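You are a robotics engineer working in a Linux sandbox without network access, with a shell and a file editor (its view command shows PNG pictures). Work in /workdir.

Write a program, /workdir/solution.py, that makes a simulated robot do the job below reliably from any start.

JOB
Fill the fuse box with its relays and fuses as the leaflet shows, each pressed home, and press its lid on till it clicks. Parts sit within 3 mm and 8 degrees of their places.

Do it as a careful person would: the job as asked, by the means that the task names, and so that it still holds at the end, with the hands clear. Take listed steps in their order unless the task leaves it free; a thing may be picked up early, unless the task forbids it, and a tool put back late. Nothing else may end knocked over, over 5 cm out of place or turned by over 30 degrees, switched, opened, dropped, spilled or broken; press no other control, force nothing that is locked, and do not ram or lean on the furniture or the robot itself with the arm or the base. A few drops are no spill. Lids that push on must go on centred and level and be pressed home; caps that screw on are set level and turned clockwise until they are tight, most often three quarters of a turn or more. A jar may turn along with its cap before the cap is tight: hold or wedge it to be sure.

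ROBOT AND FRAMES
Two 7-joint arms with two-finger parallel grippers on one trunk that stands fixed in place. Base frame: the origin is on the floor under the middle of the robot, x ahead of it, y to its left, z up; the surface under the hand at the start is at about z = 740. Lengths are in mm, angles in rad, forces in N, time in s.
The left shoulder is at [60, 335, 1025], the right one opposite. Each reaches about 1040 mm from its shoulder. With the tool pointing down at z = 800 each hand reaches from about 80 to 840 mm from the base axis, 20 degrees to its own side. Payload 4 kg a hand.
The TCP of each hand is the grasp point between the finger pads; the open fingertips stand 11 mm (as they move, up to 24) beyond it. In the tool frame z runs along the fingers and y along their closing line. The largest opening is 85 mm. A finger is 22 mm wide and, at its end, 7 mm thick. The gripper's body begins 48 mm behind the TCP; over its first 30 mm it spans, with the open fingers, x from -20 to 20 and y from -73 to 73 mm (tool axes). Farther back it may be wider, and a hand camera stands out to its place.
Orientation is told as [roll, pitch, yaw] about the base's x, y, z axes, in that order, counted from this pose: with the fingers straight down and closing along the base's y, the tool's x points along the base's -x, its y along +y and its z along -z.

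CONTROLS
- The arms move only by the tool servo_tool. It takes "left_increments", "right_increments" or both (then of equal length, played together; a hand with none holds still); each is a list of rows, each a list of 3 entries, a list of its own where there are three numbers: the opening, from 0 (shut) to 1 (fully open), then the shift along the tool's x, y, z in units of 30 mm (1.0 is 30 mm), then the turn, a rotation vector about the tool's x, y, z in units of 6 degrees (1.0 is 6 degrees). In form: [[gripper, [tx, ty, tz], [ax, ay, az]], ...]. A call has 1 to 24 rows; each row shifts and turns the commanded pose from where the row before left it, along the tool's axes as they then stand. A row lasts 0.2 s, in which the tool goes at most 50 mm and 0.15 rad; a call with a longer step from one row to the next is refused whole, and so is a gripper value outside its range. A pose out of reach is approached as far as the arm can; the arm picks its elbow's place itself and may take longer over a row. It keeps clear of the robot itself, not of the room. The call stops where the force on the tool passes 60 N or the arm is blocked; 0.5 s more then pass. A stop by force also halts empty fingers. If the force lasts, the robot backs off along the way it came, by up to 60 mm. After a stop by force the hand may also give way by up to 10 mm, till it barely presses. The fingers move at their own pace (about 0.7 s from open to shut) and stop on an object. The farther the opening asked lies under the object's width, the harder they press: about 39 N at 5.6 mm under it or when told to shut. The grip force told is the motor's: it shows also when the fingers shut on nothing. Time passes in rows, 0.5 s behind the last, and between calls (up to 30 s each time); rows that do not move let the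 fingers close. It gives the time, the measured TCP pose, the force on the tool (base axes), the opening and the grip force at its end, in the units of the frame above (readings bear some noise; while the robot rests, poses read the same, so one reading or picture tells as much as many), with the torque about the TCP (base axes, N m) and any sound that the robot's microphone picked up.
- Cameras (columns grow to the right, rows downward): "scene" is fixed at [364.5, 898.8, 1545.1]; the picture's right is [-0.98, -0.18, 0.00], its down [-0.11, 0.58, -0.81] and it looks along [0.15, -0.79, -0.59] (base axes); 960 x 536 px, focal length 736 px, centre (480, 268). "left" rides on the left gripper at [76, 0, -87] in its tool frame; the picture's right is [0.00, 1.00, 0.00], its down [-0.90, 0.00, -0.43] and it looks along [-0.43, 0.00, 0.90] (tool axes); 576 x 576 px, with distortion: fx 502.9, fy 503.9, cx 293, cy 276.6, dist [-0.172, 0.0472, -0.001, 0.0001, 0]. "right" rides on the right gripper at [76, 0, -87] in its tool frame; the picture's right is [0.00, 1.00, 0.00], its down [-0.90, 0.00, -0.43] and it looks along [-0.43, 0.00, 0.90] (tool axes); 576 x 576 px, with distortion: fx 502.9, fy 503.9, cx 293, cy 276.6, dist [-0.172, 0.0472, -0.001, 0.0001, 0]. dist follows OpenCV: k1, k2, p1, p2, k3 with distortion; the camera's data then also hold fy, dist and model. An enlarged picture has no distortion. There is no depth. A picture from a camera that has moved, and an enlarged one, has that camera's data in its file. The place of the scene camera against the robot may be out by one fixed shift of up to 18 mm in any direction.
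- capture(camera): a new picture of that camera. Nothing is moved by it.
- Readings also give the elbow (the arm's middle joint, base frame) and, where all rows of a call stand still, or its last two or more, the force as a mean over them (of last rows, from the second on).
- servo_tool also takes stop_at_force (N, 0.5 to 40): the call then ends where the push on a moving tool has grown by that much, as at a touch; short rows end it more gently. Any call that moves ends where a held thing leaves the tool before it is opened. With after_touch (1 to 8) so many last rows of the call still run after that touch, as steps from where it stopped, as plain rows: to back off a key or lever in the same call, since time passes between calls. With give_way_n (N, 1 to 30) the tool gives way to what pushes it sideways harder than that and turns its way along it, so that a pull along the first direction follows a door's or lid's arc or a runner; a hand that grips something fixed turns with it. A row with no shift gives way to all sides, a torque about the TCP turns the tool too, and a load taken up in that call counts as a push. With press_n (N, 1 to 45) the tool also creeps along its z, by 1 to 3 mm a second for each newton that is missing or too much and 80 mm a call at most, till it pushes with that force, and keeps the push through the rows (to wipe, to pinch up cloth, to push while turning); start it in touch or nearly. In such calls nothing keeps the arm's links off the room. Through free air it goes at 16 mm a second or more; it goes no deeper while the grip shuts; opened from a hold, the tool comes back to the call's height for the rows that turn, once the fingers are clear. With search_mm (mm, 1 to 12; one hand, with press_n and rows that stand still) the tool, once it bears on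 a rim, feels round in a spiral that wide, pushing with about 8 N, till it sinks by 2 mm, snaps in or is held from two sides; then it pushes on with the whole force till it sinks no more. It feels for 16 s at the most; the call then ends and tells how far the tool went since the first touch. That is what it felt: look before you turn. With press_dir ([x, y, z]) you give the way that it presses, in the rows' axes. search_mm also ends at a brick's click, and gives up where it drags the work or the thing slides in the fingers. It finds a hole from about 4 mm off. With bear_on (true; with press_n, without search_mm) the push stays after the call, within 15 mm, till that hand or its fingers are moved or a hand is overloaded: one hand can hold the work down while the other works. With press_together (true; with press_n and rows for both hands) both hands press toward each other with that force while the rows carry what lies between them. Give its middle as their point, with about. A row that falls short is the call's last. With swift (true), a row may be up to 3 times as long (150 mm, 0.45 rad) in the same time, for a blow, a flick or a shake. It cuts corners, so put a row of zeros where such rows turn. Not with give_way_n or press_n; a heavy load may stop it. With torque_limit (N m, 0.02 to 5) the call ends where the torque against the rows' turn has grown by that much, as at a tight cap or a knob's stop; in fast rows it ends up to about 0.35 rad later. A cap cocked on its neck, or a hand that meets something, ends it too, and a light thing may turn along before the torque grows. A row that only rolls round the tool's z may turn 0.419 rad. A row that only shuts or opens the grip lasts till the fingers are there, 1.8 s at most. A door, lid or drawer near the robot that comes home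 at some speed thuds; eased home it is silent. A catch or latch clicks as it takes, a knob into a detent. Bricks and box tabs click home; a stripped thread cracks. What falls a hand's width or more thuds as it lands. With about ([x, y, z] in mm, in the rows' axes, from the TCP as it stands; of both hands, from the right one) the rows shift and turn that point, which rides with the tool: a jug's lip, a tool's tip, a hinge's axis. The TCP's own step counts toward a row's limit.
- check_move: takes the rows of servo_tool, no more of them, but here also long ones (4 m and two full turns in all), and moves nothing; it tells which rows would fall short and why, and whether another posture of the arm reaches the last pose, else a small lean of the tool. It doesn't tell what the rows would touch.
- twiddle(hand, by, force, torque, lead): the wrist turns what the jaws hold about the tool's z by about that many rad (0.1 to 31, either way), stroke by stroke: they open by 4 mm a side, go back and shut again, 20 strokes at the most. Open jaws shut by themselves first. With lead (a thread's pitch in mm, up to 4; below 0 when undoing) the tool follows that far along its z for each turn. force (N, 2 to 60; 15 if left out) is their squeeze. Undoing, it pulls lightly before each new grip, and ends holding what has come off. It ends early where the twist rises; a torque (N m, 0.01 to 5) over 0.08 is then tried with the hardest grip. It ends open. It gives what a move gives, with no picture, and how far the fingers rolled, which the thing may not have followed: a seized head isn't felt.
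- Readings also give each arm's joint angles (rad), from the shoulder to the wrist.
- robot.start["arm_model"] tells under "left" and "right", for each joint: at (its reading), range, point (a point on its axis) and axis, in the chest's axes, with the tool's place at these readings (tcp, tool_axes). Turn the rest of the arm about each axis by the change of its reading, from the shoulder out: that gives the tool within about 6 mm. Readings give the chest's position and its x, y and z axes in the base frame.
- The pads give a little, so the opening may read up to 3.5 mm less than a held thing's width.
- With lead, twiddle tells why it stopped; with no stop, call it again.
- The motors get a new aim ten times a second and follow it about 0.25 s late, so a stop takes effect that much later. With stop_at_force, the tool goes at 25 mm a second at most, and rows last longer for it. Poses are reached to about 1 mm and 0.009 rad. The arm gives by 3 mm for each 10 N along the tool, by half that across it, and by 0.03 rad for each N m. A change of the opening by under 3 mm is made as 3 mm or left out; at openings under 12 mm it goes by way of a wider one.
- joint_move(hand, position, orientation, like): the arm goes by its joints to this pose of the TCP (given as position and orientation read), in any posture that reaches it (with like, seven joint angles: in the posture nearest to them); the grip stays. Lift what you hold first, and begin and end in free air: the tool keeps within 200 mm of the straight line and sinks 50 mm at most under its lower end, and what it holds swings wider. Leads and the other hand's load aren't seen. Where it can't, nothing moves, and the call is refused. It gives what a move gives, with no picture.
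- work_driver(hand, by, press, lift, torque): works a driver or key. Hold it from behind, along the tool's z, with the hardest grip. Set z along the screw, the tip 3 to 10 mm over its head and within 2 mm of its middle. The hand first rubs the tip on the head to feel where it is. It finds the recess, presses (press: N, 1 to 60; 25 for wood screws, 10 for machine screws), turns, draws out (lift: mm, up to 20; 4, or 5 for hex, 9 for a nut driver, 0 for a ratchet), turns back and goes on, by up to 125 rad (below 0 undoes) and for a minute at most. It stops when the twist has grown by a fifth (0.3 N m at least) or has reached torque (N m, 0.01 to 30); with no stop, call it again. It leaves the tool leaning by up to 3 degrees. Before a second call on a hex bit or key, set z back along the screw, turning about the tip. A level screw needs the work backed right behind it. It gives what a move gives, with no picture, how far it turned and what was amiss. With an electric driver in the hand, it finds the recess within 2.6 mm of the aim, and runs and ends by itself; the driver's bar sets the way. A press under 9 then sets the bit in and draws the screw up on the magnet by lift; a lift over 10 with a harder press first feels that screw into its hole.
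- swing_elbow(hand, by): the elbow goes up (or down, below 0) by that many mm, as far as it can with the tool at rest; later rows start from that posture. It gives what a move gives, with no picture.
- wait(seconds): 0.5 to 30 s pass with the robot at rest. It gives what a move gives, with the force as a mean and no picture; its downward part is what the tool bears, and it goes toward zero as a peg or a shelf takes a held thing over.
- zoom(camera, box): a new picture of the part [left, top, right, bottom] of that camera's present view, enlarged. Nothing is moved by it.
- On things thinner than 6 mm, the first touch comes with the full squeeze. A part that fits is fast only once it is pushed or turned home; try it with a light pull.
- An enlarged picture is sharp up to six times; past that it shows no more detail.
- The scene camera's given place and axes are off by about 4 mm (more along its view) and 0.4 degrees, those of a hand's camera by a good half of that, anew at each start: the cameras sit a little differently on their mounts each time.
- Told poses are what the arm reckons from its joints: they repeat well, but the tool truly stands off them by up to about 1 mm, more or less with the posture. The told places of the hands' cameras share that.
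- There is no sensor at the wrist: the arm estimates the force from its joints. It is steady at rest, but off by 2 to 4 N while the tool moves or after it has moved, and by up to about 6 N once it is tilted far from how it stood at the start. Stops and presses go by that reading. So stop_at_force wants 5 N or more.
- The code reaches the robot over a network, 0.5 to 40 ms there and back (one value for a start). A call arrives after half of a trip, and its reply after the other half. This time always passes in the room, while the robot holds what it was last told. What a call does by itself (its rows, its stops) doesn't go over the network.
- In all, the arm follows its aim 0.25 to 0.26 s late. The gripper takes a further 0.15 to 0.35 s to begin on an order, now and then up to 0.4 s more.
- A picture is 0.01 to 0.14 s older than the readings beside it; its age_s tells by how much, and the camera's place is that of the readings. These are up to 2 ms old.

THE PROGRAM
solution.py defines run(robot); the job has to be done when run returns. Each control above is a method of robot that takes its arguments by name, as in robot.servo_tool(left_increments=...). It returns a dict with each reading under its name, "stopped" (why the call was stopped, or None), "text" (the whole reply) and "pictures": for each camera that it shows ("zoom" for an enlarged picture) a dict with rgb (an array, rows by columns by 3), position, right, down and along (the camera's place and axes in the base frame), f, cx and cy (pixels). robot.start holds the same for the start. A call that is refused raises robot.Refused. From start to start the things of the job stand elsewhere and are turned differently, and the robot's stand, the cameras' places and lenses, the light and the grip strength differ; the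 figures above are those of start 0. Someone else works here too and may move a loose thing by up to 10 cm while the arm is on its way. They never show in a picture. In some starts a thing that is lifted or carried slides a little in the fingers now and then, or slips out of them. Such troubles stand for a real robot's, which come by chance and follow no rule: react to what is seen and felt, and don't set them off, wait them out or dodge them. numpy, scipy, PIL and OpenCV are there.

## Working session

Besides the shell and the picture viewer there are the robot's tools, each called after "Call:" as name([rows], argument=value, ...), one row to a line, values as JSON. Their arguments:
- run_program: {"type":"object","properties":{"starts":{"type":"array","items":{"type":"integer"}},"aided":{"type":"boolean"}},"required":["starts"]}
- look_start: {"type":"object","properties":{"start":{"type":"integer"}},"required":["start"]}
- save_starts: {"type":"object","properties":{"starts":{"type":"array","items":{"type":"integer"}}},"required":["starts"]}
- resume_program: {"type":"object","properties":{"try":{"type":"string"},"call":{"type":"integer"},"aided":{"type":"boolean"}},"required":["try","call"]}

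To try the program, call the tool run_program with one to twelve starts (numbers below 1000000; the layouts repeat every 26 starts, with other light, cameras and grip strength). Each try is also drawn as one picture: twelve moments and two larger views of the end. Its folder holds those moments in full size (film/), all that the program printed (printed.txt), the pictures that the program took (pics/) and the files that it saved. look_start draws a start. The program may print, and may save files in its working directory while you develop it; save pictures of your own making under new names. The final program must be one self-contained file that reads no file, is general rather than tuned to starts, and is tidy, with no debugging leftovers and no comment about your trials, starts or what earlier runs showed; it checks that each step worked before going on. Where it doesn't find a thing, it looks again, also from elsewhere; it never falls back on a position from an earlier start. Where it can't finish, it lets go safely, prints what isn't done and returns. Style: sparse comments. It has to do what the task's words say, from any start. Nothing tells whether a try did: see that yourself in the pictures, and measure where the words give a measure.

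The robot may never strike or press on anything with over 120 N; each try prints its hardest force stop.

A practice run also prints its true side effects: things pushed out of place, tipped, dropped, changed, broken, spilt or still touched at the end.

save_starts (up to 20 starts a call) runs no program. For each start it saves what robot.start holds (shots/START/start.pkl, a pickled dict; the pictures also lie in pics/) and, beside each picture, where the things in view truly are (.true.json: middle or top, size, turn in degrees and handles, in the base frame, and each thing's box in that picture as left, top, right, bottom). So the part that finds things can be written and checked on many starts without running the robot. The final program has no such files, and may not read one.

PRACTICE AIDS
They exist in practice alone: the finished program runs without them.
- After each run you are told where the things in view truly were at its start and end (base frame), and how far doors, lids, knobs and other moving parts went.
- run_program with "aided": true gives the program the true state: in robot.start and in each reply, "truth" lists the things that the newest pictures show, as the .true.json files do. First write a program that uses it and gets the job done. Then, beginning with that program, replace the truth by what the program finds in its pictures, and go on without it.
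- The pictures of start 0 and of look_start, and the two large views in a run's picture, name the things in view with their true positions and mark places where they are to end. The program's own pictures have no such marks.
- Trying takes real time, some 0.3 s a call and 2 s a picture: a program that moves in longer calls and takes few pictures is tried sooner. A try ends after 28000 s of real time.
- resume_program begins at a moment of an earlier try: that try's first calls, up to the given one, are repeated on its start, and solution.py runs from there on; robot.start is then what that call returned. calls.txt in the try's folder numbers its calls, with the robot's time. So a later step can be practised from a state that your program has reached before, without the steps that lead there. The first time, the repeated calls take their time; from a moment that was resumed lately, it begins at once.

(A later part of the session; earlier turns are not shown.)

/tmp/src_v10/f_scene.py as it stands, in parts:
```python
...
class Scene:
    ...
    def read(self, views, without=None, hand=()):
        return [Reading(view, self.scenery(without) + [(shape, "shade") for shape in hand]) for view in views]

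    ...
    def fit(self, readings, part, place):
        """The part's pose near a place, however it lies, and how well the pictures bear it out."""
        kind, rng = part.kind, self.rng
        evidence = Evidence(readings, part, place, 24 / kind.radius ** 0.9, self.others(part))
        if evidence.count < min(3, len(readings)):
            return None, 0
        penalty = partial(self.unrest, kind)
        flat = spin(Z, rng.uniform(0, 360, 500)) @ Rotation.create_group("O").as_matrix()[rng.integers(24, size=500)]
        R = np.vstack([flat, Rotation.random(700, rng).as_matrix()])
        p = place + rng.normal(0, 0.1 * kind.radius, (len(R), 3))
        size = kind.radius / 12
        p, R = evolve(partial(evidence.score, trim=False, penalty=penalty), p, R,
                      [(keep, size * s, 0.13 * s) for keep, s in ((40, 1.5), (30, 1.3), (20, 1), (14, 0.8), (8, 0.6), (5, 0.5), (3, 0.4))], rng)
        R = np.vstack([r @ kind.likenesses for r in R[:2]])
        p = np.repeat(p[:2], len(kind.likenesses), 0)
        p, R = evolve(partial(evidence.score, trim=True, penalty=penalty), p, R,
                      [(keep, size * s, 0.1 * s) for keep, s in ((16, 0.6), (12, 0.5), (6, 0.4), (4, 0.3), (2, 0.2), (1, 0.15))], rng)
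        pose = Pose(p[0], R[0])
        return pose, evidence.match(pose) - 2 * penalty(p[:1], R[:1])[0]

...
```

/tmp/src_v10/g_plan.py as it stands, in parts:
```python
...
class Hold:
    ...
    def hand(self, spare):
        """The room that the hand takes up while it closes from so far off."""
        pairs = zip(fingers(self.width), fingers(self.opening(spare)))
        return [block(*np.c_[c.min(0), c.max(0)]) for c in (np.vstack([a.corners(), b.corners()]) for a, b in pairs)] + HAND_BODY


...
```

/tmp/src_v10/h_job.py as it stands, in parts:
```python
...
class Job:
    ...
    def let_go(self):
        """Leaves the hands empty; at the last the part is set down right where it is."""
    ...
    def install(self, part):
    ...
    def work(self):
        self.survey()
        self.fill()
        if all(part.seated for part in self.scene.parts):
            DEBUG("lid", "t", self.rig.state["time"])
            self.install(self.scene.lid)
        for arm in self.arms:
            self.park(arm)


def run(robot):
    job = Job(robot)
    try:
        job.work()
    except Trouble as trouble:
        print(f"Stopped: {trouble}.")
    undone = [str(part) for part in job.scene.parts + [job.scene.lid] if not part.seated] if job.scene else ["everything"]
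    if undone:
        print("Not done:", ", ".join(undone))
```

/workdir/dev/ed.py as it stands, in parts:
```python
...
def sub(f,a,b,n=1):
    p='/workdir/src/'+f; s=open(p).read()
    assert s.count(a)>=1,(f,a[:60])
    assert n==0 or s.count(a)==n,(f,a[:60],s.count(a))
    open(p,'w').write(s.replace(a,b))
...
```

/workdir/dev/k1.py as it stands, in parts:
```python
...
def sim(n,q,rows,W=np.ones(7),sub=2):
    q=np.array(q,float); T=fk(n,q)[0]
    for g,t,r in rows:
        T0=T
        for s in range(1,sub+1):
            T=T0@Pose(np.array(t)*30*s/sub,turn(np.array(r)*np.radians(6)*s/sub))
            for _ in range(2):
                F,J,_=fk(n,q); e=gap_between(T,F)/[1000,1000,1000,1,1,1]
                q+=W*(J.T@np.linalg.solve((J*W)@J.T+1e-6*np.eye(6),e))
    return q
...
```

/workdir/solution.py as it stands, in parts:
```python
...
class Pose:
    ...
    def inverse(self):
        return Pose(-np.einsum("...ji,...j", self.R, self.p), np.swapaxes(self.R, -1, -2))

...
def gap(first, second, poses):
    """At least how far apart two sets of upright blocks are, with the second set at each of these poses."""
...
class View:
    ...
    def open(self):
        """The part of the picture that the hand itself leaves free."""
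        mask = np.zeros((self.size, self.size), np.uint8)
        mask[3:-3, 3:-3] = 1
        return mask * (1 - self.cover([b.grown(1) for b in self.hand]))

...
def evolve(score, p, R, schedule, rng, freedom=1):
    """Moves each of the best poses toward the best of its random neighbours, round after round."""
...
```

```bash
cd /workdir; cat src/g_plan.py | grep -v DEBUG; sed -n 1,34p src/b_arm.py; awk 'length>135 {print FILENAME": "FNR": "$0}' solution.py
```

```text
# ---------------------------------------------------------------- holds and plans

HOVER = 45.0
NEVER = 1e3
DEPTHS = np.array([1.3, 2.1, 2.8, 3.6, 4.4, 5.5, 7, 8.2, 10, 12.5, 16, 20])


@dataclass(eq=False)
class Hold:
    """The tool's pose in a part's frame, the width between the pads and how big a patch they bite on."""
    tool: Pose
    width: float
    bite: np.ndarray

    def __getitem__(self, which):
        return Hold(self.tool[which], self.width, self.bite[which])

    def opening(self, spare):
        return max(self.width + 2 * spare, 12.5)

    def hand(self, spare):
        """The room that the hand takes up while it closes from so far off."""
        pairs = zip(fingers(self.width), fingers(self.opening(spare)))
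        return [block(*np.c_[c.min(0), c.max(0)]) for c in (np.vstack([a.corners(), b.corners()]) for a, b in pairs)] + HAND_BODY


def hold_of(kind, tools):
    """Holds from tool poses that all close along the same axis of the part."""
    shape = LID_HANDLE if kind is LID else kind.blocks[0]
    axis = np.abs(tools.R[0, :, 1]).argmax()
    flat = np.delete(np.arange(3), axis)
    face = np.zeros((25 * 25, 3))
    face[:, flat] = np.mgrid[-1:1:25j, -1:1:25j].reshape(2, -1).T * shape.half[flat]
    width, within_face = 2 * shape.half[axis], (shape.half - np.abs(face))[:, flat].min(1)

    def bite(tools):
        x, _, z = np.moveaxis((shape.pose(face) - tools.p[:, None]) @ tools.R, -1, 0)
        x, z = np.abs(x) - 6.5, z - tip_reach(width) + 4.5
        within_pad = 4.5 - np.hypot(x.clip(0), z.clip(0)) - np.maximum(x, z).clip(None, 0)
        return 2 * np.minimum(within_pad, within_face).max(1).clip(0.1)
    return Hold(tools, width, in_batches(bite, tools))


def settled(kind, tool):
    """The hold once the pads lie flat on the part."""
    axis = np.eye(3)[np.abs(tool.R[:2, 1]).argmax()]
    tool = tool.turned(swing(tool.R[:, 1], axis * np.sign(axis @ tool.R[:, 1])), np.zeros(3))
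    return hold_of(kind, (tool + -axis * (axis @ tool.p))[None])[0]


def holds_at(kind, axis, grips):
    """Holds from pairs of approach and place of the fingertips, each with the camera on either side."""
    shape = LID_HANDLE if kind is LID else kind.blocks[0]
    way, tip = np.array(grips * 2).transpose(1, 0, 2)
    R = frame(way, np.cross(np.eye(3)[axis], way) * np.repeat([[1], [-1]], len(grips), 0))
    return hold_of(kind, Pose(shape.pose(tip) - way * tip_reach(2 * shape.half[axis]), R))


@cache
def picking_holds(kind):
    if kind is LID:
        ways = spin(X, np.arange(-45, 46, 7.5)) @ -Z
        holds = holds_at(kind, 0, [(way, Z * height) for way in ways for height in (-5.5, -4.5, -3, -1.5, 0)])
        return [holds[gap(kind.blocks[:1], holds.hand(5), holds.tool) > 0.5]]
    half, result = kind.half, []
    for axis in (0, 1):
        grips = []
        for way in spin(np.eye(3)[axis], np.arange(0, 360, 15)) @ -Z:
            side = np.cross(np.eye(3)[axis], way)
            deep, wide = np.abs(way) @ half, np.abs(side) @ half
            depths = DEPTHS[DEPTHS < 2 * deep + 1]
            shifts = [0] + [s * (11 + wide - cover) for s in (-1, 1) for cover in (4, 5.5, 7, 9, 11, 14, 18) if cover < 11 + wide]
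            grips += [(way, way * (depth - deep) + side * shift) for depth in depths for shift in shifts]
        holds = holds_at(kind, axis, grips)
        result.append(holds[holds.bite > 1])
    return result


@cache
def taking_holds(kind):
    """The few holds that a hand takes a part over with: by the head, or clear of the head from the side."""
    half, result = kind.half, []
    deep = min(0.8 * half[2], 10)
    for axis in (0, 1):
        side = np.eye(3)[1 - axis]
        grips = [(way, Z * (half[2] - depth)) for way in spin(np.eye(3)[axis], [0, -14, 14, -26, 26]) @ -Z
                 for depth in (deep, 0.78 * deep, 0.58 * deep)]
        grips += [(way, way * reach + Z * (half[2] - deep - 13)) for way in (side, -side)
                  for reach in (-min(2, 0.4 * half @ side), half @ side)]
        result.append(holds_at(kind, axis, grips))
    return result


def rough_holds(arm, part):
    """Grips on corners or pins, good enough to lift a part out of a tight spot."""
    sideways, found = unit(np.cross(part.pose.p - arm.shoulder, Z)), {}
    for lean, yaw in itertools.product((0, 12, 24, 36), range(0, 360, 10)):
        R = part.pose.R.T @ spin(sideways, lean) @ spin(Z, yaw) @ DOWN
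        if effort(arm, part.pose @ Pose([0, 0, 0], R).back(35)) >= NEVER:
            continue
        x, y, z = (part.kind.skin @ R).T
        shift, tip = (g.reshape(-1, 1) for g in np.meshgrid(np.arange(-12, 13, 2), z.min() + DEPTHS[DEPTHS < np.ptp(z) + 1]))
        inside = np.minimum(11 - np.abs(x - shift), tip - z)
        sides = np.array([-y, y])[:, None]
        ends, touching = (np.where(inside > margin, sides, -99).max(-1) for margin in (-2, 1))
        contact = (inside > 1) & (sides > touching[..., None] - 0.7)
        starts, stops = (np.array([np.where(contact, sense * u, -99).max(-1) for u in (x, z)]) for sense in (-1, 1))
        skew = np.linalg.norm(np.clip(-starts - stops[:, ::-1], 0, None).max(1), axis=0) / touching.sum(0).clip(1)
        bite = np.minimum(1.25 * np.where(contact, inside, 0).max(-1).min(0), 6)
        bite /= np.sqrt(1 + (skew / 0.25) ** 2 + ((ends - touching).sum(0) / 3) ** 2)
        for k in np.flatnonzero((bite > 1) & (touching.min(0) > 0)):
            width = 2 * np.ceil(ends[:, k].sum() / 2)
            place = [shift[k, 0], (ends[1, k] - ends[0, k]) / 2, tip[k, 0] - tip_reach(width)]
            found.setdefault(width, []).append((R @ place, R, bite[k]))
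    return [Hold(Pose(p, R), width, np.array(bite)) for width, (p, R, bite) in ((w, zip(*rows)) for w, rows in found.items())]


def crowding(room):
    return np.where(room < 0.7, NEVER, 0.35 * np.clip(3 - room, 0, None))


def nearness(tools, pose, distance, degrees):
    return np.exp(-(degrees_between(tools.R, pose.R) / degrees) ** 2 - np.sum((tools.p - pose.p) ** 2, -1) / distance ** 2)


def effort(arm, tools):
    strain = arm.strain(tools.p, tools.R)
    return np.where(strain > 0.9, NEVER, 2 * strain ** 2) + 2 * sum(nearness(tools, pose, 60, 25) for pose in arm.missed)


def passing_cost(giving, taking):
    """Per pair of holds: the cost of both hands meeting on the part."""
    first, second = np.mgrid[:len(giving.bite), :len(taking.bite)].reshape(2, -1)
    relative = giving.tool[first].inverse() @ taking.tool[second]
    apart = np.degrees(np.arccos(relative.R[:, 2, 2].clip(-1, 1)))
    room = np.full(len(apart), -1.0)
    some = np.flatnonzero((apart > 55) & (apart < 140))
    room[some] = gap(giving.hand(3.5), taking.hand(3.5), relative[some])
    return (1 + crowding(room) + ((apart - 90) / 70) ** 2 + 6 / taking.bite[second] ** 2).reshape(len(giving.bite), -1)


@cache
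def passing_table(kind):
    return np.block([[passing_cost(a, b) for b in taking_holds(kind)] for a in taking_holds(kind)])


@dataclass
class Pick:
    cost: float
    arm: Arm = None
    hold: Hold = None
    spare: float = 0.0
    rough: bool = False

    def __lt__(self, other):
        return self.cost < other.cost


class Planner:
    """Weighs the ways of getting a part from where it lies to its seat; a hand-over costs about 1."""
    GRADES = ((5.5, 4, 0), (3.5, 2, 0.5), (2, 0.7, 2))
    DETOUR = 6.0

    def __init__(self, scene, arms, part, wariness=1.0):
        self.scene, self.arms, self.part, self.wariness = scene, arms, part, wariness
        self.takers = [] if part.kind is LID else taking_holds(part.kind)
        self.onward = {arm: np.concatenate([self.seating_cost(arm, holds) for holds in self.takers] + [[]]) for arm in arms}
        for _ in range(3 if self.takers else 0):
            for arm, other in (arms, arms[::-1]):
                self.onward[arm] = np.minimum(self.onward[arm], (passing_table(part.kind) + self.onward[other]).min(1))

    def other(self, arm):
        return self.arms[arm is self.arms[0]]

    def seating_cost(self, arm, holds):
        return np.min([self.cost_at(seat, arm, holds) for seat in self.scene.seats(self.part)], 0)

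    def best_seat(self, arm, hold):
        return np.argmin([self.cost_at(seat, arm, hold[None])[0] for seat in self.scene.seats(self.part)])

    def cost_at(self, seat, arm, holds):
        kind, tools = self.part.kind, seat @ holds.tool
        tilt = angle(tools.R[..., 2], -Z)
        off_centre = np.abs((holds.tool.inverse() @ Pose(Z * kind.half[2])).p[:, 0])
        cost = (np.maximum(effort(arm, tools), effort(arm, tools + Z * HOVER)) + (tilt / 30) ** 2 + (off_centre / 7) ** 2
                + 12 / holds.bite ** 2 + 1.5 * (kind in (LARGE, SMALL) and holds.width > 10) + NEVER * (tilt > 32))
        some = cost < NEVER
        if some.any():
            cost[some] += crowding(self.scene.room(tools[some], holds.hand(3), 0, self.part))
        return cost

    def passing_options(self, arm, holds):
        costs = np.hstack([passing_cost(holds, takers) for takers in self.takers] + [np.zeros((len(holds.bite), 0))])
        return costs + self.onward[self.other(arm)]

    def next_hold(self, arm, hold, extra=lambda tool: 0):
        """The cost of handing the part over, and the other hand's hold for it."""
        costs = self.passing_options(arm, hold[None])[0]
        takers = [holds[k] for holds in self.takers for k in range(len(holds.bite))]
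        if not takers:
            return NEVER, None
        k = np.argmin(costs + [extra(take.tool) for take in takers])
        return costs[k], takers[k]

    def picking_cost(self, arm, holds, extra, limit):
        """The holds that cost less than the limit to pick the part up with, cheapest first, and their spare openings."""
        tools = self.part.pose @ holds.tool
        tilt = angle(tools.R[..., 2], -Z)
        cost = (np.maximum(effort(arm, tools), effort(arm, tools + 30 * way_out(tools))) + 0.8 * (tilt / 45) ** 2
                + 9 / (holds.bite - 0.8 * (holds.width < 7)) ** 2 + NEVER * (tilt > 50) + extra(arm, tools))
        some = cost < limit
        holds, tools, grades = holds[some], tools[some], []
        for spare, margin, price in self.GRADES:
            room = np.min([self.scene.room(tools + rise * way_out(tools), holds.hand(spare), margin, self.part) for rise in (0, 12)], 0)
            grades.append(np.where(room < -0.8, NEVER, self.wariness * (price + 0.3 * np.clip(1.2 - room, 0, None) ** 2)))
        cost = cost[some] + np.min(grades, 0)
        order = np.argsort(cost)[:np.sum(cost < limit)]
        return holds[order], cost[order], np.array(self.GRADES)[np.argmin(grades, 0)[order], 0]

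    def pick(self, extra=lambda arm, tools: 0, detour=DETOUR):
        best = Pick(NEVER)
        for arm, holds in itertools.product(self.arms, picking_holds(self.part.kind)):
            holds, cost, spare = self.picking_cost(arm, holds, extra, best.cost)
            for first in range(0, len(cost), 100):
                if cost[first] < best.cost:
                    rows = np.s_[first:first + 100]
                    total = cost[rows] + np.minimum(self.seating_cost(arm, holds[rows]),
                                                    self.passing_options(arm, holds[rows]).min(1, initial=detour))
                    k = first + total.argmin()
                    best = min(best, Pick(total.min(), arm, holds[k], spare[k]))
        for arm in self.arms if best.cost > detour + 2 and self.takers else ():
            for holds in rough_holds(arm, self.part):
                holds, cost, spare = self.picking_cost(arm, holds, extra, best.cost - detour - 1)
                if len(cost):
                    best = Pick(cost[0] + detour + 1, arm, holds[0], spare[0], True)
        return best


def way_out(tools):
    """Upward, as nearly as the pads allow."""
    closing = tools.R[..., 1]
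    return unit(Z - closing * closing[..., 2:])


# ---------------------------------------------------------------- arms

UPPER_ARM, FOREARM, HAND = 420.8, 314.3, 309.4
CAMERA = Pose([76, 0, -87], frame([-0.43, 0, 0.903], Y))


class Trouble(Exception):
    """A step did not work."""


class Stuck(Trouble):
    """The fingers cannot get at a part."""


def tip_reach(opening):
    return np.sqrt(57.15 ** 2 - (opening / 2 - 5.5) ** 2) - 33.15


def fingers(opening):
    """Pad, backing, knuckle and link of each finger, in the tool frame."""
    tip, gap = tip_reach(opening), opening / 2
    shapes = [(11, gap, gap + 7.5, tip - 37.5, tip), (7.5, gap + 7.5, gap + 14.5, tip - 40, tip - 6),
              (15, gap, gap + 34, tip - 60, tip - 41), (18, max(gap - 14, 0), 73, -80, tip - 50)]
    return [block((-x, x), (side * y0, side * y1), (z0, z1)) for x, y0, y1, z0, z1 in shapes for side in (-1, 1)]


PALM = block((-18, 18), (-40, 40), (-90, -50))
HAND_BODY = [block((-20, 20), (-43, 43), (-100, -48)), block((-46, 46), (-46, 46), (-310, -100)),
             block((20, 100), (-21, 21), (-118, -82)), block((-56, -20), (-22, 22), (-122, -82)),
             block((35, 83), (-48, 48), (-172, -134))]


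solution.py: 1194:                       [(keep, size * s, 0.13 * s) for keep, s in ((40, 1.5), (30, 1.3), (20, 1), (14, 0.8), (8, 0.6), (5, 0.5), (3, 0.4))], rng)
solution.py: 1449:             room = np.min([self.scene.room(tools + rise * way_out(tools), holds.hand(spare), margin, self.part) for rise in (0, 12)], 0)
solution.py: 1848:         spare = next(s for s in (6, 4.5, 3.5) if s == 3.5 or gap(given.hand(0), take.hand(s), (given.tool.inverse() @ take.tool)[None]) > 1.5)
```

```bash
cd /workdir; cat > /tmp/e.py <<'E'
exec(open('/workdir/dev/ed.py').read())
sub('f_scene.py','''        p, R = evolve(partial(evidence.score, trim=False, penalty=penalty), p, R,
                      [(keep, size * s, 0.13 * s) for keep, s in ((40, 1.5), (30, 1.3), (20, 1), (14, 0.8), (8, 0.6), (5, 0.5), (3, 0.4))], rng)
''','''        coarse = ((40, 1.5), (30, 1.3), (20, 1), (14, 0.8), (8, 0.6), (5, 0.5), (3, 0.4))
        fine = ((16, 0.6), (12, 0.5), (6, 0.4), (4, 0.3), (2, 0.2), (1, 0.15))
        p, R = evolve(partial(evidence.score, trim=False, penalty=penalty), p, R,
                      [(keep, size * s, 0.13 * s) for keep, s in coarse], rng)
''')
sub('f_scene.py','for keep, s in ((16, 0.6), (12, 0.5), (6, 0.4), (4, 0.3), (2, 0.2), (1, 0.15))], rng)','for keep, s in fine], rng)')
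sub('g_plan.py','''holds.hand(spare), margin, self.part) for rise in (0, 12)], 0)''','''holds.hand(spare), margin, self.part)
                           for rise in (0, 12)], 0)''')
sub('h_job.py','''        spare = next(s for s in (6, 4.5, 3.5) if s == 3.5 or gap(given.hand(0), take.hand(s), (given.tool.inverse() @ take.tool)[None]) > 1.5)
''','''        relative = (given.tool.inverse() @ take.tool)[None]
        spare = next((s for s in (6, 4.5) if gap(given.hand(0), take.hand(s), relative) > 1.5), 3.5)
''')
sub('h_job.py','''            self.install(self.scene.lid)
''','''            for _ in range(2):
                self.install(self.scene.lid)
''')
sub('h_job.py','''    except Trouble as trouble:
        print(f"Stopped: {trouble}.")
''','''    except Exception as trouble:
        print(f"Stopped: {trouble}.")
        with suppress(Exception):
            job.let_go()
''')
E
python /tmp/e.py; python dev/fin.py | head -1; python dev/unused.py; tail -32 solution.py; cp solution.py /tmp/final_v1.py
```

```text
2058 lines; longest 133
unused def run
unused global UNSURE
undefined set()
            while todo:
                costs = []
                for part in todo:
                    costs.append(Planner(self.scene, self.arms, part).pick().cost if part.pose else 50)
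                    if costs[-1] < 4.5:
                        break
                part = todo.pop(np.argmin(costs))
                if attempt == 2 and part.pose and not part.felt:
                    self.scene.dismiss(part)
                self.install(part)

    def work(self):
        self.survey()
        self.fill()
        if all(part.seated for part in self.scene.parts):
            for _ in range(2):
                self.install(self.scene.lid)
        for arm in self.arms:
            self.park(arm)


def run(robot):
    job = Job(robot)
    try:
        job.work()
    except Exception as trouble:
        print(f"Stopped: {trouble}.")
        with suppress(Exception):
            job.let_go()
    undone = [str(part) for part in job.scene.parts + [job.scene.lid] if not part.seated] if job.scene else ["everything"]
    if undone:
        print("Not done:", ", ".join(undone))
```

Call:
run_program(starts=[208,209,210,211,212,213,214,215,216,217,218,219])

```text
start 208: the program ran to its end; ended at 1864 s after 870 calls; force stops 0; side effects: none; picture: runs/051_start208/film.png
truly, at the start (base frame, mm): black cube relay middle [742.0, -131.0, 754.0], turned 63.0 degrees; green cube relay middle [737.0, 131.0, 754.0], turned -18.0 degrees; black cube relay middle [717.0, -45.0, 762.0], turned 9.0 degrees; grey cube relay middle [663.0, 78.0, 772.0], turned -90.0 degrees; blue slim relay middle [738.0, -226.0, 748.0], turned 87.0 degrees; brown slim relay middle [711.0, 21.0, 756.0], turned 9.0 degrees; large orange fuse middle [604.0, 58.0, 765.0], turned -90.0 degrees; large red fuse middle [496.0, 154.0, 752.0], turned 34.0 degrees; large green fuse middle [600.0, 177.0, 749.0], turned 114.0 degrees; small red fuse middle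 [590.0, -59.0, 751.0], turned -79.0 degrees; small blue fuse middle [506.0, 93.0, 751.0], turned -137.0 degrees; small yellow fuse middle [519.0, -58.0, 751.0], turned -31.0 degrees; small white fuse middle [541.0, 187.0, 743.0], turned 141.0 degrees; small red fuse middle [482.0, -138.0, 743.0], turned -96.0 degrees; small purple fuse middle [450.0, -9.0, 743.0], turned 81.0 degrees; small blue fuse middle [486.0, -112.0, 746.0], turned 140.0 degrees
truly, at the end (base frame, mm): black cube relay middle [643.0, -124.0, 791.0], turned -91.0 degrees; green cube relay middle [643.0, -168.0, 791.0], turned -91.0 degrees; black cube relay middle [643.0, -212.0, 791.0], turned -90.0 degrees; grey cube relay middle [643.0, -256.0, 791.0], turned -90.0 degrees; brown slim relay middle [600.0, -266.0, 792.0], turned -90.0 degrees; large orange fuse middle [600.0, -149.0, 784.0], turned -90.0 degrees; large red fuse middle [600.0, -190.0, 784.0], turned -90.0 degrees; large green fuse middle [600.0, -230.0, 784.0], turned -90.0 degrees; small red fuse middle [562.0, -115.0, 785.0], turned -90.0 degrees; small blue fuse middle [561.0, -265.0, 784.0], turned 90.0 degrees; small yellow fuse middle [561.0, -165.0, 784.0], turned 90.0 degrees; small white fuse middle [560.0, -190.0, 784.0], turned 90.0 degrees; small purple fuse middle [562.0, -240.0, 784.0], turned 90.0 degrees; fuse box lid middle [600.0, -190.0, 802.0], turned -90.0 degrees; return label middle [600.0, 560.0, 815.0], turned -90.0 degrees; label feeder middle [626.0, 560.0, 777.0], turned -90.0 degrees

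start 209: the program ran to its end; ended at 1739 s after 849 calls; force stops 0; side effects: none; picture: runs/051_start209/film.png
truly, at the start (base frame, mm): black cube relay middle [796.0, 13.0, 754.0], turned 1.0 degrees; green cube relay middle [784.0, 221.0, 756.0], turned 11.0 degrees; black cube relay middle [796.0, 98.0, 754.0], turned -167.0 degrees; grey cube relay middle [779.0, 270.0, 758.0], turned 13.0 degrees; blue slim relay middle [758.0, -48.0, 756.0], turned 24.0 degrees; brown slim relay middle [655.0, 116.0, 772.0], turned -90.0 degrees; large orange fuse middle [538.0, 211.0, 750.0], turned 140.0 degrees; large red fuse middle [678.0, 292.0, 744.0], turned 48.0 degrees; large green fuse middle [654.0, 196.0, 765.0], turned -90.0 degrees; small red fuse middle [556.0, 164.0, 751.0], turned 26.0 degrees; small blue fuse middle [496.0, 185.0, 743.0], turned -130.0 degrees; small yellow fuse middle [525.0, -10.0, 743.0], turned -166.0 degrees; small white fuse middle [512.0, 123.0, 743.0], turned 34.0 degrees; small red fuse middle [646.0, 41.0, 751.0], turned 79.0 degrees; small purple fuse middle [633.0, 281.0, 743.0], turned 163.0 degrees; small blue fuse middle [527.0, 146.0, 743.0], turned -161.0 degrees
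truly, at the end (base frame, mm): green cube relay middle [692.0, -68.0, 792.0], turned -91.0 degrees; black cube relay middle [692.0, -23.0, 792.0], turned -91.0 degrees; grey cube relay middle [692.0, -156.0, 792.0], turned -90.0 degrees; blue slim relay middle [649.0, -14.0, 791.0], turned -90.0 degrees; brown slim relay middle [649.0, -166.0, 791.0], turned -90.0 degrees; large orange fuse middle [649.0, -50.0, 784.0], turned -90.0 degrees; large red fuse middle [649.0, -90.0, 784.0], turned 90.0 degrees; large green fuse middle [649.0, -131.0, 784.0], turned -90.0 degrees; small red fuse middle [610.0, -115.0, 784.0], turned 90.0 degrees; small blue fuse middle [611.0, -40.0, 784.0], turned 90.0 degrees; small yellow fuse middle [610.0, -65.0, 784.0], turned 90.0 degrees; small white fuse middle [610.0, -90.0, 784.0], turned -90.0 degrees; small red fuse middle [609.0, -15.0, 784.0], turned 90.0 degrees; small purple fuse middle [609.0, -140.0, 784.0], turned -90.0 degrees; small blue fuse middle [610.0, -165.0, 784.0], turned 90.0 degrees; fuse box lid middle [649.0, -90.0, 802.0], turned -90.0 degrees

start 210: the program ran to its end; ended at 2307 s after 1138 calls; force stops 0; side effects: none; picture: runs/051_start210/film.png
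truly, at the start (base frame, mm): black cube relay middle [739.0, -122.0, 754.0], turned 39.0 degrees; green cube relay middle [705.0, 192.0, 762.0], turned 7.0 degrees; black cube relay middle [746.0, -9.0, 754.0], turned -169.0 degrees; grey cube relay middle [711.0, 93.0, 762.0], turned -8.0 degrees; blue slim relay middle [697.0, -6.0, 756.0], turned 29.0 degrees; brown slim relay middle [631.0, -17.0, 756.0], turned -176.0 degrees; large orange fuse middle [518.0, -14.0, 752.0], turned 140.0 degrees; large red fuse middle [468.0, 265.0, 744.0], turned 99.0 degrees; large green fuse middle [502.0, 75.0, 752.0], turned 107.0 degrees; small red fuse middle [482.0, -34.0, 743.0], turned -57.0 degrees; small blue fuse middle [459.0, 210.0, 743.0], turned -33.0 degrees; small yellow fuse middle [457.0, 154.0, 743.0], turned -107.0 degrees; small white fuse middle [481.0, 115.0, 743.0], turned 129.0 degrees; small red fuse middle [471.0, 29.0, 743.0], turned -2.0 degrees; small purple fuse middle [588.0, 19.0, 768.0], turned -77.0 degrees; small blue fuse middle [504.0, 163.0, 751.0], turned -166.0 degrees
truly, at the end (base frame, mm): black cube relay middle [642.0, -65.0, 791.0], turned -90.0 degrees; green cube relay middle [642.0, -109.0, 791.0], turned -91.0 degrees; black cube relay middle [642.0, -153.0, 791.0], turned -90.0 degrees; grey cube relay middle [642.0, -197.0, 791.0], turned -90.0 degrees; blue slim relay middle [598.0, -55.0, 791.0], turned -90.0 degrees; brown slim relay middle [599.0, -207.0, 791.0], turned -90.0 degrees; large orange fuse middle [599.0, -91.0, 784.0], turned -90.0 degrees; large red fuse middle [599.0, -131.0, 784.0], turned 90.0 degrees; large green fuse middle [599.0, -171.0, 784.0], turned 90.0 degrees; small red fuse middle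 [560.0, -57.0, 784.0], turned -90.0 degrees; small blue fuse middle [560.0, -82.0, 784.0], turned 90.0 degrees; small yellow fuse middle [559.0, -107.0, 784.0], turned 90.0 degrees; small white fuse middle [560.0, -132.0, 784.0], turned 90.0 degrees; small red fuse middle [559.0, -157.0, 784.0], turned 90.0 degrees; small purple fuse middle [590.0, 28.0, 768.0], turned -74.0 degrees; small blue fuse middle [560.0, -207.0, 784.0], turned -90.0 degrees
Not done: purple small fuse, black lid

start 211: the program ran to its end; ended at 1748 s after 842 calls; force stops 0; side effects: none; picture: runs/051_start211/film.png
truly, at the start (base frame, mm): black cube relay middle [734.0, -151.0, 754.0], turned -111.0 degrees; green cube relay middle [735.0, 111.0, 758.0], turned 32.0 degrees; black cube relay middle [760.0, -96.0, 754.0], turned 97.0 degrees; grey cube relay middle [663.0, 78.0, 772.0], turned -90.0 degrees; blue slim relay middle [722.0, 14.0, 754.0], turned 0.0 degrees; brown slim relay middle [710.0, -94.0, 756.0], turned -19.0 degrees; large orange fuse middle [477.0, -87.0, 747.0], turned 122.0 degrees; large red fuse middle [358.0, 93.0, 744.0], turned 160.0 degrees; large green fuse middle [604.0, 96.0, 765.0], turned -90.0 degrees; small red fuse middle [600.0, 190.0, 743.0], turned 38.0 degrees; small blue fuse middle [507.0, 145.0, 751.0], turned 179.0 degrees; small yellow fuse middle [480.0, 76.0, 743.0], turned -158.0 degrees; small white fuse middle [454.0, 80.0, 743.0], turned 121.0 degrees; small red fuse middle [545.0, -70.0, 751.0], turned -139.0 degrees; small purple fuse middle [480.0, 106.0, 743.0], turned 75.0 degrees; small blue fuse middle [447.0, 8.0, 743.0], turned -4.0 degrees
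truly, at the end (base frame, mm): black cube relay middle [643.0, -124.0, 791.0], turned -91.0 degrees; green cube relay middle [643.0, -167.0, 791.0], turned -89.0 degrees; black cube relay middle [643.0, -212.0, 791.0], turned -91.0 degrees; grey cube relay middle [643.0, -256.0, 791.0], turned -90.0 degrees; blue slim relay middle [600.0, -114.0, 791.0], turned -90.0 degrees; brown slim relay middle [600.0, -266.0, 791.0], turned -90.0 degrees; large orange fuse middle [600.0, -149.0, 784.0], turned -90.0 degrees; large green fuse middle [600.0, -229.0, 784.0], turned -90.0 degrees; small red fuse middle [561.0, -115.0, 784.0], turned -90.0 degrees; small blue fuse middle [561.0, -265.0, 784.0], turned 90.0 degrees; small yellow fuse middle [561.0, -165.0, 784.0], turned -90.0 degrees; small white fuse middle [561.0, -190.0, 784.0], turned 90.0 degrees; small red fuse middle [561.0, -215.0, 784.0], turned -90.0 degrees; small purple fuse middle [561.0, -240.0, 784.0], turned 90.0 degrees; small blue fuse middle [562.0, -140.0, 784.0], turned 90.0 degrees; fuse box lid middle [600.0, -190.0, 802.0], turned -90.0 degrees

start 212: the program ran to its end; ended at 1823 s after 872 calls; force stops 0; side effects: none; picture: runs/051_start212/film.png
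truly, at the start (base frame, mm): black cube relay middle [737.0, -45.0, 754.0], turned 143.0 degrees; green cube relay middle [708.0, 45.0, 762.0], turned -9.0 degrees; black cube relay middle [744.0, -128.0, 758.0], turned 95.0 degrees; grey cube relay middle [667.0, 187.0, 756.0], turned 101.0 degrees; blue slim relay middle [704.0, -23.0, 756.0], turned 29.0 degrees; brown slim relay middle [645.0, -63.0, 756.0], turned -173.0 degrees; large orange fuse middle [502.0, 144.0, 752.0], turned -154.0 degrees; large red fuse middle [500.0, -14.0, 752.0], turned 15.0 degrees; large green fuse middle [446.0, -122.0, 744.0], turned 128.0 degrees; small red fuse middle [603.0, 57.0, 757.0], turned -3.0 degrees; small blue fuse middle [454.0, 127.0, 743.0], turned -80.0 degrees; small yellow fuse middle [511.0, -56.0, 751.0], turned -143.0 degrees; small white fuse middle [497.0, 87.0, 751.0], turned 35.0 degrees; small red fuse middle [451.0, 30.0, 743.0], turned -9.0 degrees; small purple fuse middle [486.0, 19.0, 749.0], turned 174.0 degrees; small blue fuse middle [517.0, 183.0, 743.0], turned 48.0 degrees
truly, at the end (base frame, mm): green cube relay middle [643.0, -167.0, 791.0], turned -90.0 degrees; grey cube relay middle [643.0, -255.0, 791.0], turned -90.0 degrees; large orange fuse middle [600.0, -149.0, 784.0], turned -90.0 degrees; small blue fuse middle [561.0, -264.0, 784.0], turned 90.0 degrees; small blue fuse middle [561.0, -139.0, 784.0], turned 90.0 degrees; fuse box lid middle [600.0, -189.0, 802.0], turned -90.0 degrees; return label middle [600.0, 560.0, 815.0], turned -90.0 degrees; label feeder middle [626.0, 560.0, 777.0], turned -90.0 degrees; open fuse box middle [606.0, -189.0, 766.0], turned -90.0 degrees; blue kit board middle [605.0,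 -190.0, 752.0], turned -90.0 degrees

start 213: the program ran to its end; ended at 1841 s after 894 calls; force stops 0; side effects: none; picture: runs/051_start213/film.png
truly, at the start (base frame, mm): black cube relay middle [781.0, -154.0, 758.0], turned -2.0 degrees; green cube relay middle [701.0, 206.0, 758.0], turned 146.0 degrees; black cube relay middle [803.0, -57.0, 754.0], turned 31.0 degrees; grey cube relay middle [754.0, 113.0, 762.0], turned 12.0 degrees; blue slim relay middle [678.0, -65.0, 756.0], turned -104.0 degrees; brown slim relay middle [655.0, 16.0, 772.0], turned -90.0 degrees; large orange fuse middle [437.0, 76.0, 744.0], turned -89.0 degrees; large red fuse middle [552.0, 36.0, 752.0], turned 3.0 degrees; large green fuse middle [583.0, -68.0, 752.0], turned 102.0 degrees; small red fuse middle [499.0, -53.0, 743.0], turned -1.0 degrees; small blue fuse middle [595.0, 181.0, 743.0], turned 31.0 degrees; small yellow fuse middle [564.0, -9.0, 751.0], turned -14.0 degrees; small white fuse middle [551.0, 155.0, 751.0], turned 157.0 degrees; small red fuse middle [688.0, 177.0, 743.0], turned -136.0 degrees; small purple fuse middle [620.0, 186.0, 743.0], turned -152.0 degrees; small blue fuse middle [503.0, 23.0, 743.0], turned 148.0 degrees
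truly, at the end (base frame, mm): black cube relay middle [693.0, -211.0, 791.0], turned -90.0 degrees; green cube relay middle [693.0, -167.0, 791.0], turned -89.0 degrees; grey cube relay middle [693.0, -255.0, 791.0], turned -89.0 degrees; blue slim relay middle [650.0, -113.0, 791.0], turned -90.0 degrees; brown slim relay middle [650.0, -265.0, 791.0], turned -90.0 degrees; large orange fuse middle [650.0, -149.0, 784.0], turned -90.0 degrees; large red fuse middle [650.0, -189.0, 784.0], turned -90.0 degrees; large green fuse middle [650.0, -229.0, 784.0], turned 90.0 degrees; small red fuse middle [611.0, -114.0, 784.0], turned 90.0 degrees; small blue fuse middle [610.0, -264.0, 784.0], turned 90.0 degrees; small yellow fuse middle [610.0, -164.0, 784.0], turned 90.0 degrees; small white fuse middle [612.0, -189.0, 784.0], turned 90.0 degrees; small red fuse middle [611.0, -214.0, 784.0], turned 90.0 degrees; small purple fuse middle [611.0, -239.0, 784.0], turned -90.0 degrees; small blue fuse middle [611.0, -139.0, 784.0], turned 90.0 degrees; fuse box lid middle [650.0, -189.0, 802.0], turned -90.0 degrees

start 214: the program ran to its end; ended at 3548 s after 1670 calls; force stops 0; side effects: none; picture: runs/051_start214/film.png
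truly, at the start (base frame, mm): black cube relay middle [798.0, 80.0, 754.0], turned -148.0 degrees; green cube relay middle [792.0, 137.0, 754.0], turned -152.0 degrees; black cube relay middle [794.0, -86.0, 754.0], turned 37.0 degrees; grey cube relay middle [713.0, 128.0, 772.0], turned -90.0 degrees; blue slim relay middle [759.0, -164.0, 756.0], turned -4.0 degrees; brown slim relay middle [795.0, -27.0, 748.0], turned 39.0 degrees; large orange fuse middle [621.0, 222.0, 747.0], turned -179.0 degrees; large red fuse middle [689.0, 234.0, 744.0], turned -126.0 degrees; large green fuse middle [399.0, 123.0, 744.0], turned -11.0 degrees; small red fuse middle [535.0, 30.0, 753.0], turned 112.0 degrees; small blue fuse middle [526.0, 80.0, 743.0], turned -133.0 degrees; small yellow fuse middle [548.0, 50.0, 751.0], turned 24.0 degrees; small white fuse middle [504.0, 92.0, 743.0], turned 126.0 degrees; small red fuse middle [560.0, 130.0, 751.0], turned 143.0 degrees; small purple fuse middle [567.0, 222.0, 746.0], turned 60.0 degrees; small blue fuse middle [535.0, -32.0, 743.0], turned -82.0 degrees
truly, at the end (base frame, mm): black cube relay middle [692.0, -162.0, 791.0], turned -90.0 degrees; green cube relay middle [692.0, -118.0, 792.0], turned -91.0 degrees; black cube relay middle [692.0, -74.0, 791.0], turned -90.0 degrees; grey cube relay middle [692.0, -206.0, 791.0], turned -89.0 degrees; blue slim relay middle [649.0, -64.0, 791.0], turned -90.0 degrees; brown slim relay middle [650.0, -216.0, 791.0], turned -90.0 degrees; large orange fuse middle [649.0, -99.0, 784.0], turned -90.0 degrees; large red fuse middle [649.0, -139.0, 784.0], turned 90.0 degrees; large green fuse middle [649.0, -180.0, 784.0], turned -90.0 degrees; small red fuse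 middle [610.0, -165.0, 784.0], turned 90.0 degrees; small blue fuse middle [610.0, -215.0, 784.0], turned -90.0 degrees; small yellow fuse middle [610.0, -115.0, 784.0], turned 90.0 degrees; small white fuse middle [611.0, -140.0, 784.0], turned 90.0 degrees; small red fuse middle [610.0, -65.0, 784.0], turned 90.0 degrees; small purple fuse middle [610.0, -190.0, 784.0], turned -90.0 degrees; small blue fuse middle [611.0, -90.0, 784.0], turned -90.0 degrees
Not done: red small fuse, black lid

start 215: the program ran to its end; ended at 2006 s after 968 calls; force stops 0; side effects: none; picture: runs/051_start215/film.png
truly, at the start (base frame, mm): black cube relay middle [712.0, 50.0, 762.0], turned 14.0 degrees; green cube relay middle [722.0, 171.0, 760.0], turned 0.0 degrees; black cube relay middle [748.0, -70.0, 754.0], turned 34.0 degrees; grey cube relay middle [718.0, 248.0, 762.0], turned -18.0 degrees; blue slim relay middle [707.0, -21.0, 756.0], turned 5.0 degrees; brown slim relay middle [730.0, 95.0, 748.0], turned 100.0 degrees; large orange fuse middle [495.0, 108.0, 754.0], turned -93.0 degrees; large red fuse middle [473.0, 218.0, 746.0], turned 53.0 degrees; large green fuse middle [635.0, 279.0, 747.0], turned -136.0 degrees; small red fuse middle [503.0, 242.0, 751.0], turned -99.0 degrees; small blue fuse middle [551.0, 281.0, 743.0], turned 167.0 degrees; small yellow fuse middle [479.0, -43.0, 743.0], turned -99.0 degrees; small white fuse middle [474.0, 137.0, 743.0], turned -43.0 degrees; small red fuse middle [468.0, -25.0, 743.0], turned 93.0 degrees; small purple fuse middle [590.0, 279.0, 743.0], turned -74.0 degrees; small blue fuse middle [506.0, 294.0, 743.0], turned 59.0 degrees
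truly, at the end (base frame, mm): grey cube relay middle [643.0, -155.0, 791.0], turned -91.0 degrees; brown slim relay middle [600.0, -165.0, 791.0], turned -90.0 degrees; large red fuse middle [600.0, -89.0, 784.0], turned 90.0 degrees; large green fuse middle [600.0, -129.0, 784.0], turned -90.0 degrees; small red fuse middle [561.0, -114.0, 784.0], turned 90.0 degrees; small blue fuse middle [561.0, -164.0, 784.0], turned 90.0 degrees; small white fuse middle [560.0, -89.0, 784.0], turned 90.0 degrees; small purple fuse middle [561.0, -139.0, 784.0], turned 90.0 degrees; small blue fuse middle [561.0, -39.0, 784.0], turned 90.0 degrees; fuse box lid middle [600.0, -89.0, 802.0], turned -90.0 degrees; return label middle [600.0, 660.0, 815.0], turned -90.0 degrees; label feeder middle [626.0, 660.0, 777.0], turned -90.0 degrees; open fuse box middle [606.0, -89.0, 766.0], turned -90.0 degrees

start 216: the program ran to its end; ended at 1791 s after 859 calls; force stops 0; side effects: none; picture: runs/051_start216/film.png
truly, at the start (base frame, mm): black cube relay middle [683.0, 33.0, 762.0], turned -60.0 degrees; green cube relay middle [713.0, 228.0, 772.0], turned -90.0 degrees; black cube relay middle [793.0, 130.0, 754.0], turned -132.0 degrees; grey cube relay middle [776.0, 242.0, 760.0], turned 9.0 degrees; blue slim relay middle [809.0, 63.0, 748.0], turned 84.0 degrees; brown slim relay middle [801.0, -32.0, 748.0], turned 79.0 degrees; large orange fuse middle [529.0, 43.0, 747.0], turned -23.0 degrees; large red fuse middle [595.0, 283.0, 747.0], turned -132.0 degrees; large green fuse middle [539.0, 173.0, 750.0], turned -177.0 degrees; small red fuse middle [535.0, 202.0, 746.0], turned -45.0 degrees; small blue fuse middle [511.0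, 275.0, 743.0], turned -48.0 degrees; small yellow fuse middle [551.0, 238.0, 751.0], turned 174.0 degrees; small white fuse middle [539.0, -45.0, 747.0], turned -180.0 degrees; small red fuse middle [503.0, -4.0, 743.0], turned -54.0 degrees; small purple fuse middle [565.0, 115.0, 751.0], turned 93.0 degrees; small blue fuse middle [654.0, 236.0, 759.0], turned -1.0 degrees
truly, at the end (base frame, mm): black cube relay middle [693.0, -112.0, 791.0], turned -90.0 degrees; green cube relay middle [693.0, -68.0, 792.0], turned -89.0 degrees; black cube relay middle [693.0, -24.0, 791.0], turned -90.0 degrees; grey cube relay middle [693.0, -156.0, 791.0], turned -90.0 degrees; blue slim relay middle [650.0, -14.0, 791.0], turned -90.0 degrees; large orange fuse middle [650.0, -49.0, 784.0], turned 90.0 degrees; large red fuse middle [650.0, -90.0, 784.0], turned -90.0 degrees; large green fuse middle [650.0, -130.0, 784.0], turned -90.0 degrees; small red fuse middle [610.0, -115.0, 784.0], turned -90.0 degrees; small blue fuse middle [611.0, -165.0, 784.0], turned 90.0 degrees; small yellow fuse middle [611.0, -65.0, 784.0], turned -90.0 degrees; small red fuse middle [611.0, -15.0, 784.0], turned 90.0 degrees; small purple fuse middle [611.0, -140.0, 784.0], turned -90.0 degrees; small blue fuse middle [611.0, -40.0, 784.0], turned -90.0 degrees; fuse box lid middle [650.0, -90.0, 802.0], turned -90.0 degrees; label feeder middle [676.0, 660.0, 777.0], turned -90.0 degrees

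start 217: the program ran to its end; ended at 1905 s after 935 calls; force stops 0; side effects: none; picture: runs/051_start217/film.png
truly, at the start (base frame, mm): black cube relay middle [741.0, 98.0, 754.0], turned 16.0 degrees; green cube relay middle [730.0, 213.0, 756.0], turned 16.0 degrees; black cube relay middle [737.0, -64.0, 754.0], turned 97.0 degrees; grey cube relay middle [660.0, 278.0, 756.0], turned 87.0 degrees; blue slim relay middle [741.0, -19.0, 748.0], turned 92.0 degrees; brown slim relay middle [700.0, 123.0, 756.0], turned -86.0 degrees; large orange fuse middle [526.0, 274.0, 750.0], turned -101.0 degrees; large red fuse middle [581.0, 281.0, 748.0], turned -45.0 degrees; large green fuse middle [394.0, 70.0, 744.0], turned 36.0 degrees; small red fuse middle [449.0, 45.0, 743.0], turned -145.0 degrees; small blue fuse middle [626.0, 281.0, 743.0], turned 61.0 degrees; small yellow fuse middle [467.0, 234.0, 743.0], turned -64.0 degrees; small white fuse middle [453.0, 267.0, 743.0], turned -39.0 degrees; small red fuse middle [504.0, 180.0, 751.0], turned -144.0 degrees; small purple fuse middle [510.0, 138.0, 751.0], turned 25.0 degrees; small blue fuse middle [466.0, 76.0, 743.0], turned -143.0 degrees
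truly, at the end (base frame, mm): green cube relay middle [642.0, -68.0, 791.0], turned -89.0 degrees; grey cube relay middle [642.0, -156.0, 791.0], turned -90.0 degrees; blue slim relay middle [599.0, -14.0, 791.0], turned -90.0 degrees; large orange fuse middle [599.0, -50.0, 784.0], turned -90.0 degrees; large red fuse middle [599.0, -90.0, 784.0], turned -90.0 degrees; large green fuse middle [599.0, -130.0, 784.0], turned 90.0 degrees; small red fuse middle [561.0, -15.0, 784.0], turned -90.0 degrees; small blue fuse middle [561.0, -165.0, 784.0], turned -90.0 degrees; small yellow fuse middle [561.0, -65.0, 784.0], turned -90.0 degrees; small white fuse middle [561.0, -90.0, 784.0], turned 90.0 degrees; small red fuse middle [561.0, -115.0, 784.0], turned -90.0 degrees; small purple fuse middle [560.0, -140.0, 784.0], turned 90.0 degrees; small blue fuse middle [560.0, -40.0, 784.0], turned -90.0 degrees; fuse box lid middle [599.0, -90.0, 802.0], turned -90.0 degrees; return label middle [600.0, 660.0, 815.0], turned -90.0 degrees; label feeder middle [626.0, 660.0, 777.0], turned -90.0 degrees

start 218: the program ran to its end; ended at 1759 s after 848 calls; force stops 0; side effects: none; picture: runs/051_start218/film.png
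truly, at the start (base frame, mm): black cube relay middle [713.0, 128.0, 772.0], turned -90.0 degrees; green cube relay middle [768.0, 149.0, 762.0], turned 0.0 degrees; black cube relay middle [796.0, -3.0, 754.0], turned 82.0 degrees; grey cube relay middle [713.0, 178.0, 772.0], turned -90.0 degrees; blue slim relay middle [767.0, 57.0, 756.0], turned 0.0 degrees; brown slim relay middle [790.0, -56.0, 748.0], turned -71.0 degrees; large orange fuse middle [451.0, 123.0, 744.0], turned -148.0 degrees; large red fuse middle [551.0, 178.0, 752.0], turned -14.0 degrees; large green fuse middle [630.0, 288.0, 744.0], turned -60.0 degrees; small red fuse middle [513.0, 290.0, 743.0], turned -102.0 degrees; small blue fuse middle [522.0, 150.0, 743.0], turned 21.0 degrees; small yellow fuse middle [499.0, -16.0, 743.0], turned -150.0 degrees; small white fuse middle [655.0, 228.0, 768.0], turned 43.0 degrees; small red fuse middle [549.0, -28.0, 751.0], turned 164.0 degrees; small purple fuse middle [515.0, 85.0, 743.0], turned 111.0 degrees; small blue fuse middle [553.0, 81.0, 751.0], turned -2.0 degrees
truly, at the end (base frame, mm): black cube relay middle [693.0, -111.0, 791.0], turned -90.0 degrees; blue slim relay middle [650.0, -13.0, 791.0], turned -90.0 degrees; large red fuse middle [650.0, -89.0, 784.0], turned -90.0 degrees; large green fuse middle [650.0, -129.0, 784.0], turned -90.0 degrees; small red fuse middle [611.0, -114.0, 784.0], turned -90.0 degrees; small blue fuse middle [611.0, -39.0, 784.0], turned 90.0 degrees; fuse box lid middle [650.0, -89.0, 802.0], turned -90.0 degrees; return label middle [650.0, 660.0, 815.0], turned -90.0 degrees; label feeder middle [676.0, 660.0, 777.0], turned -90.0 degrees; open fuse box middle [656.0, -89.0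, 766.0], turned -90.0 degrees

start 219: the program ran to its end; ended at 1609 s after 783 calls; force stops 0; side effects: none; picture: runs/051_start219/film.png
truly, at the start (base frame, mm): black cube relay middle [718.0, 20.0, 762.0], turned -11.0 degrees; green cube relay middle [663.0, 228.0, 772.0], turned -90.0 degrees; black cube relay middle [757.0, -146.0, 754.0], turned -100.0 degrees; grey cube relay middle [710.0, 193.0, 762.0], turned 3.0 degrees; blue slim relay middle [729.0, 87.0, 748.0], turned 130.0 degrees; brown slim relay middle [729.0, -31.0, 748.0], turned -91.0 degrees; large orange fuse middle [491.0, 176.0, 752.0], turned 78.0 degrees; large red fuse middle [396.0, 14.0, 744.0], turned 34.0 degrees; large green fuse middle [340.0, 164.0, 744.0], turned -15.0 degrees; small red fuse middle [454.0, 165.0, 743.0], turned -2.0 degrees; small blue fuse middle [507.0, 69.0, 751.0], turned 48.0 degrees; small yellow fuse middle [458.0, 255.0, 743.0], turned -4.0 degrees; small white fuse middle [460.0, -14.0, 743.0], turned -46.0 degrees; small red fuse middle [476.0, 14.0, 743.0], turned -129.0 degrees; small purple fuse middle [511.0, 245.0, 751.0], turned 156.0 degrees; small blue fuse middle [529.0, 278.0, 743.0], turned 98.0 degrees
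truly, at the end (base frame, mm): green cube relay middle [643.0, -68.0, 791.0], turned -90.0 degrees; grey cube relay middle [643.0, -155.0, 791.0], turned -91.0 degrees; blue slim relay middle [600.0, -13.0, 791.0], turned -90.0 degrees; large orange fuse middle [600.0, -50.0, 784.0], turned -90.0 degrees; small red fuse middle [561.0, -114.0, 784.0], turned 90.0 degrees; small yellow fuse middle [561.0, -64.0, 784.0], turned 90.0 degrees; small purple fuse middle [561.0, -139.0, 784.0], turned 90.0 degrees; small blue fuse middle [561.0, -39.0, 784.0], turned 90.0 degrees; fuse box lid middle [600.0, -89.0, 802.0], turned -90.0 degrees; return label middle [600.0, 660.0, 815.0], turned -90.0 degrees; label feeder middle [626.0, 660.0, 777.0], turned -90.0 degrees; open fuse box middle [606.0, -89.0, 766.0], turned -90.0 degrees
```

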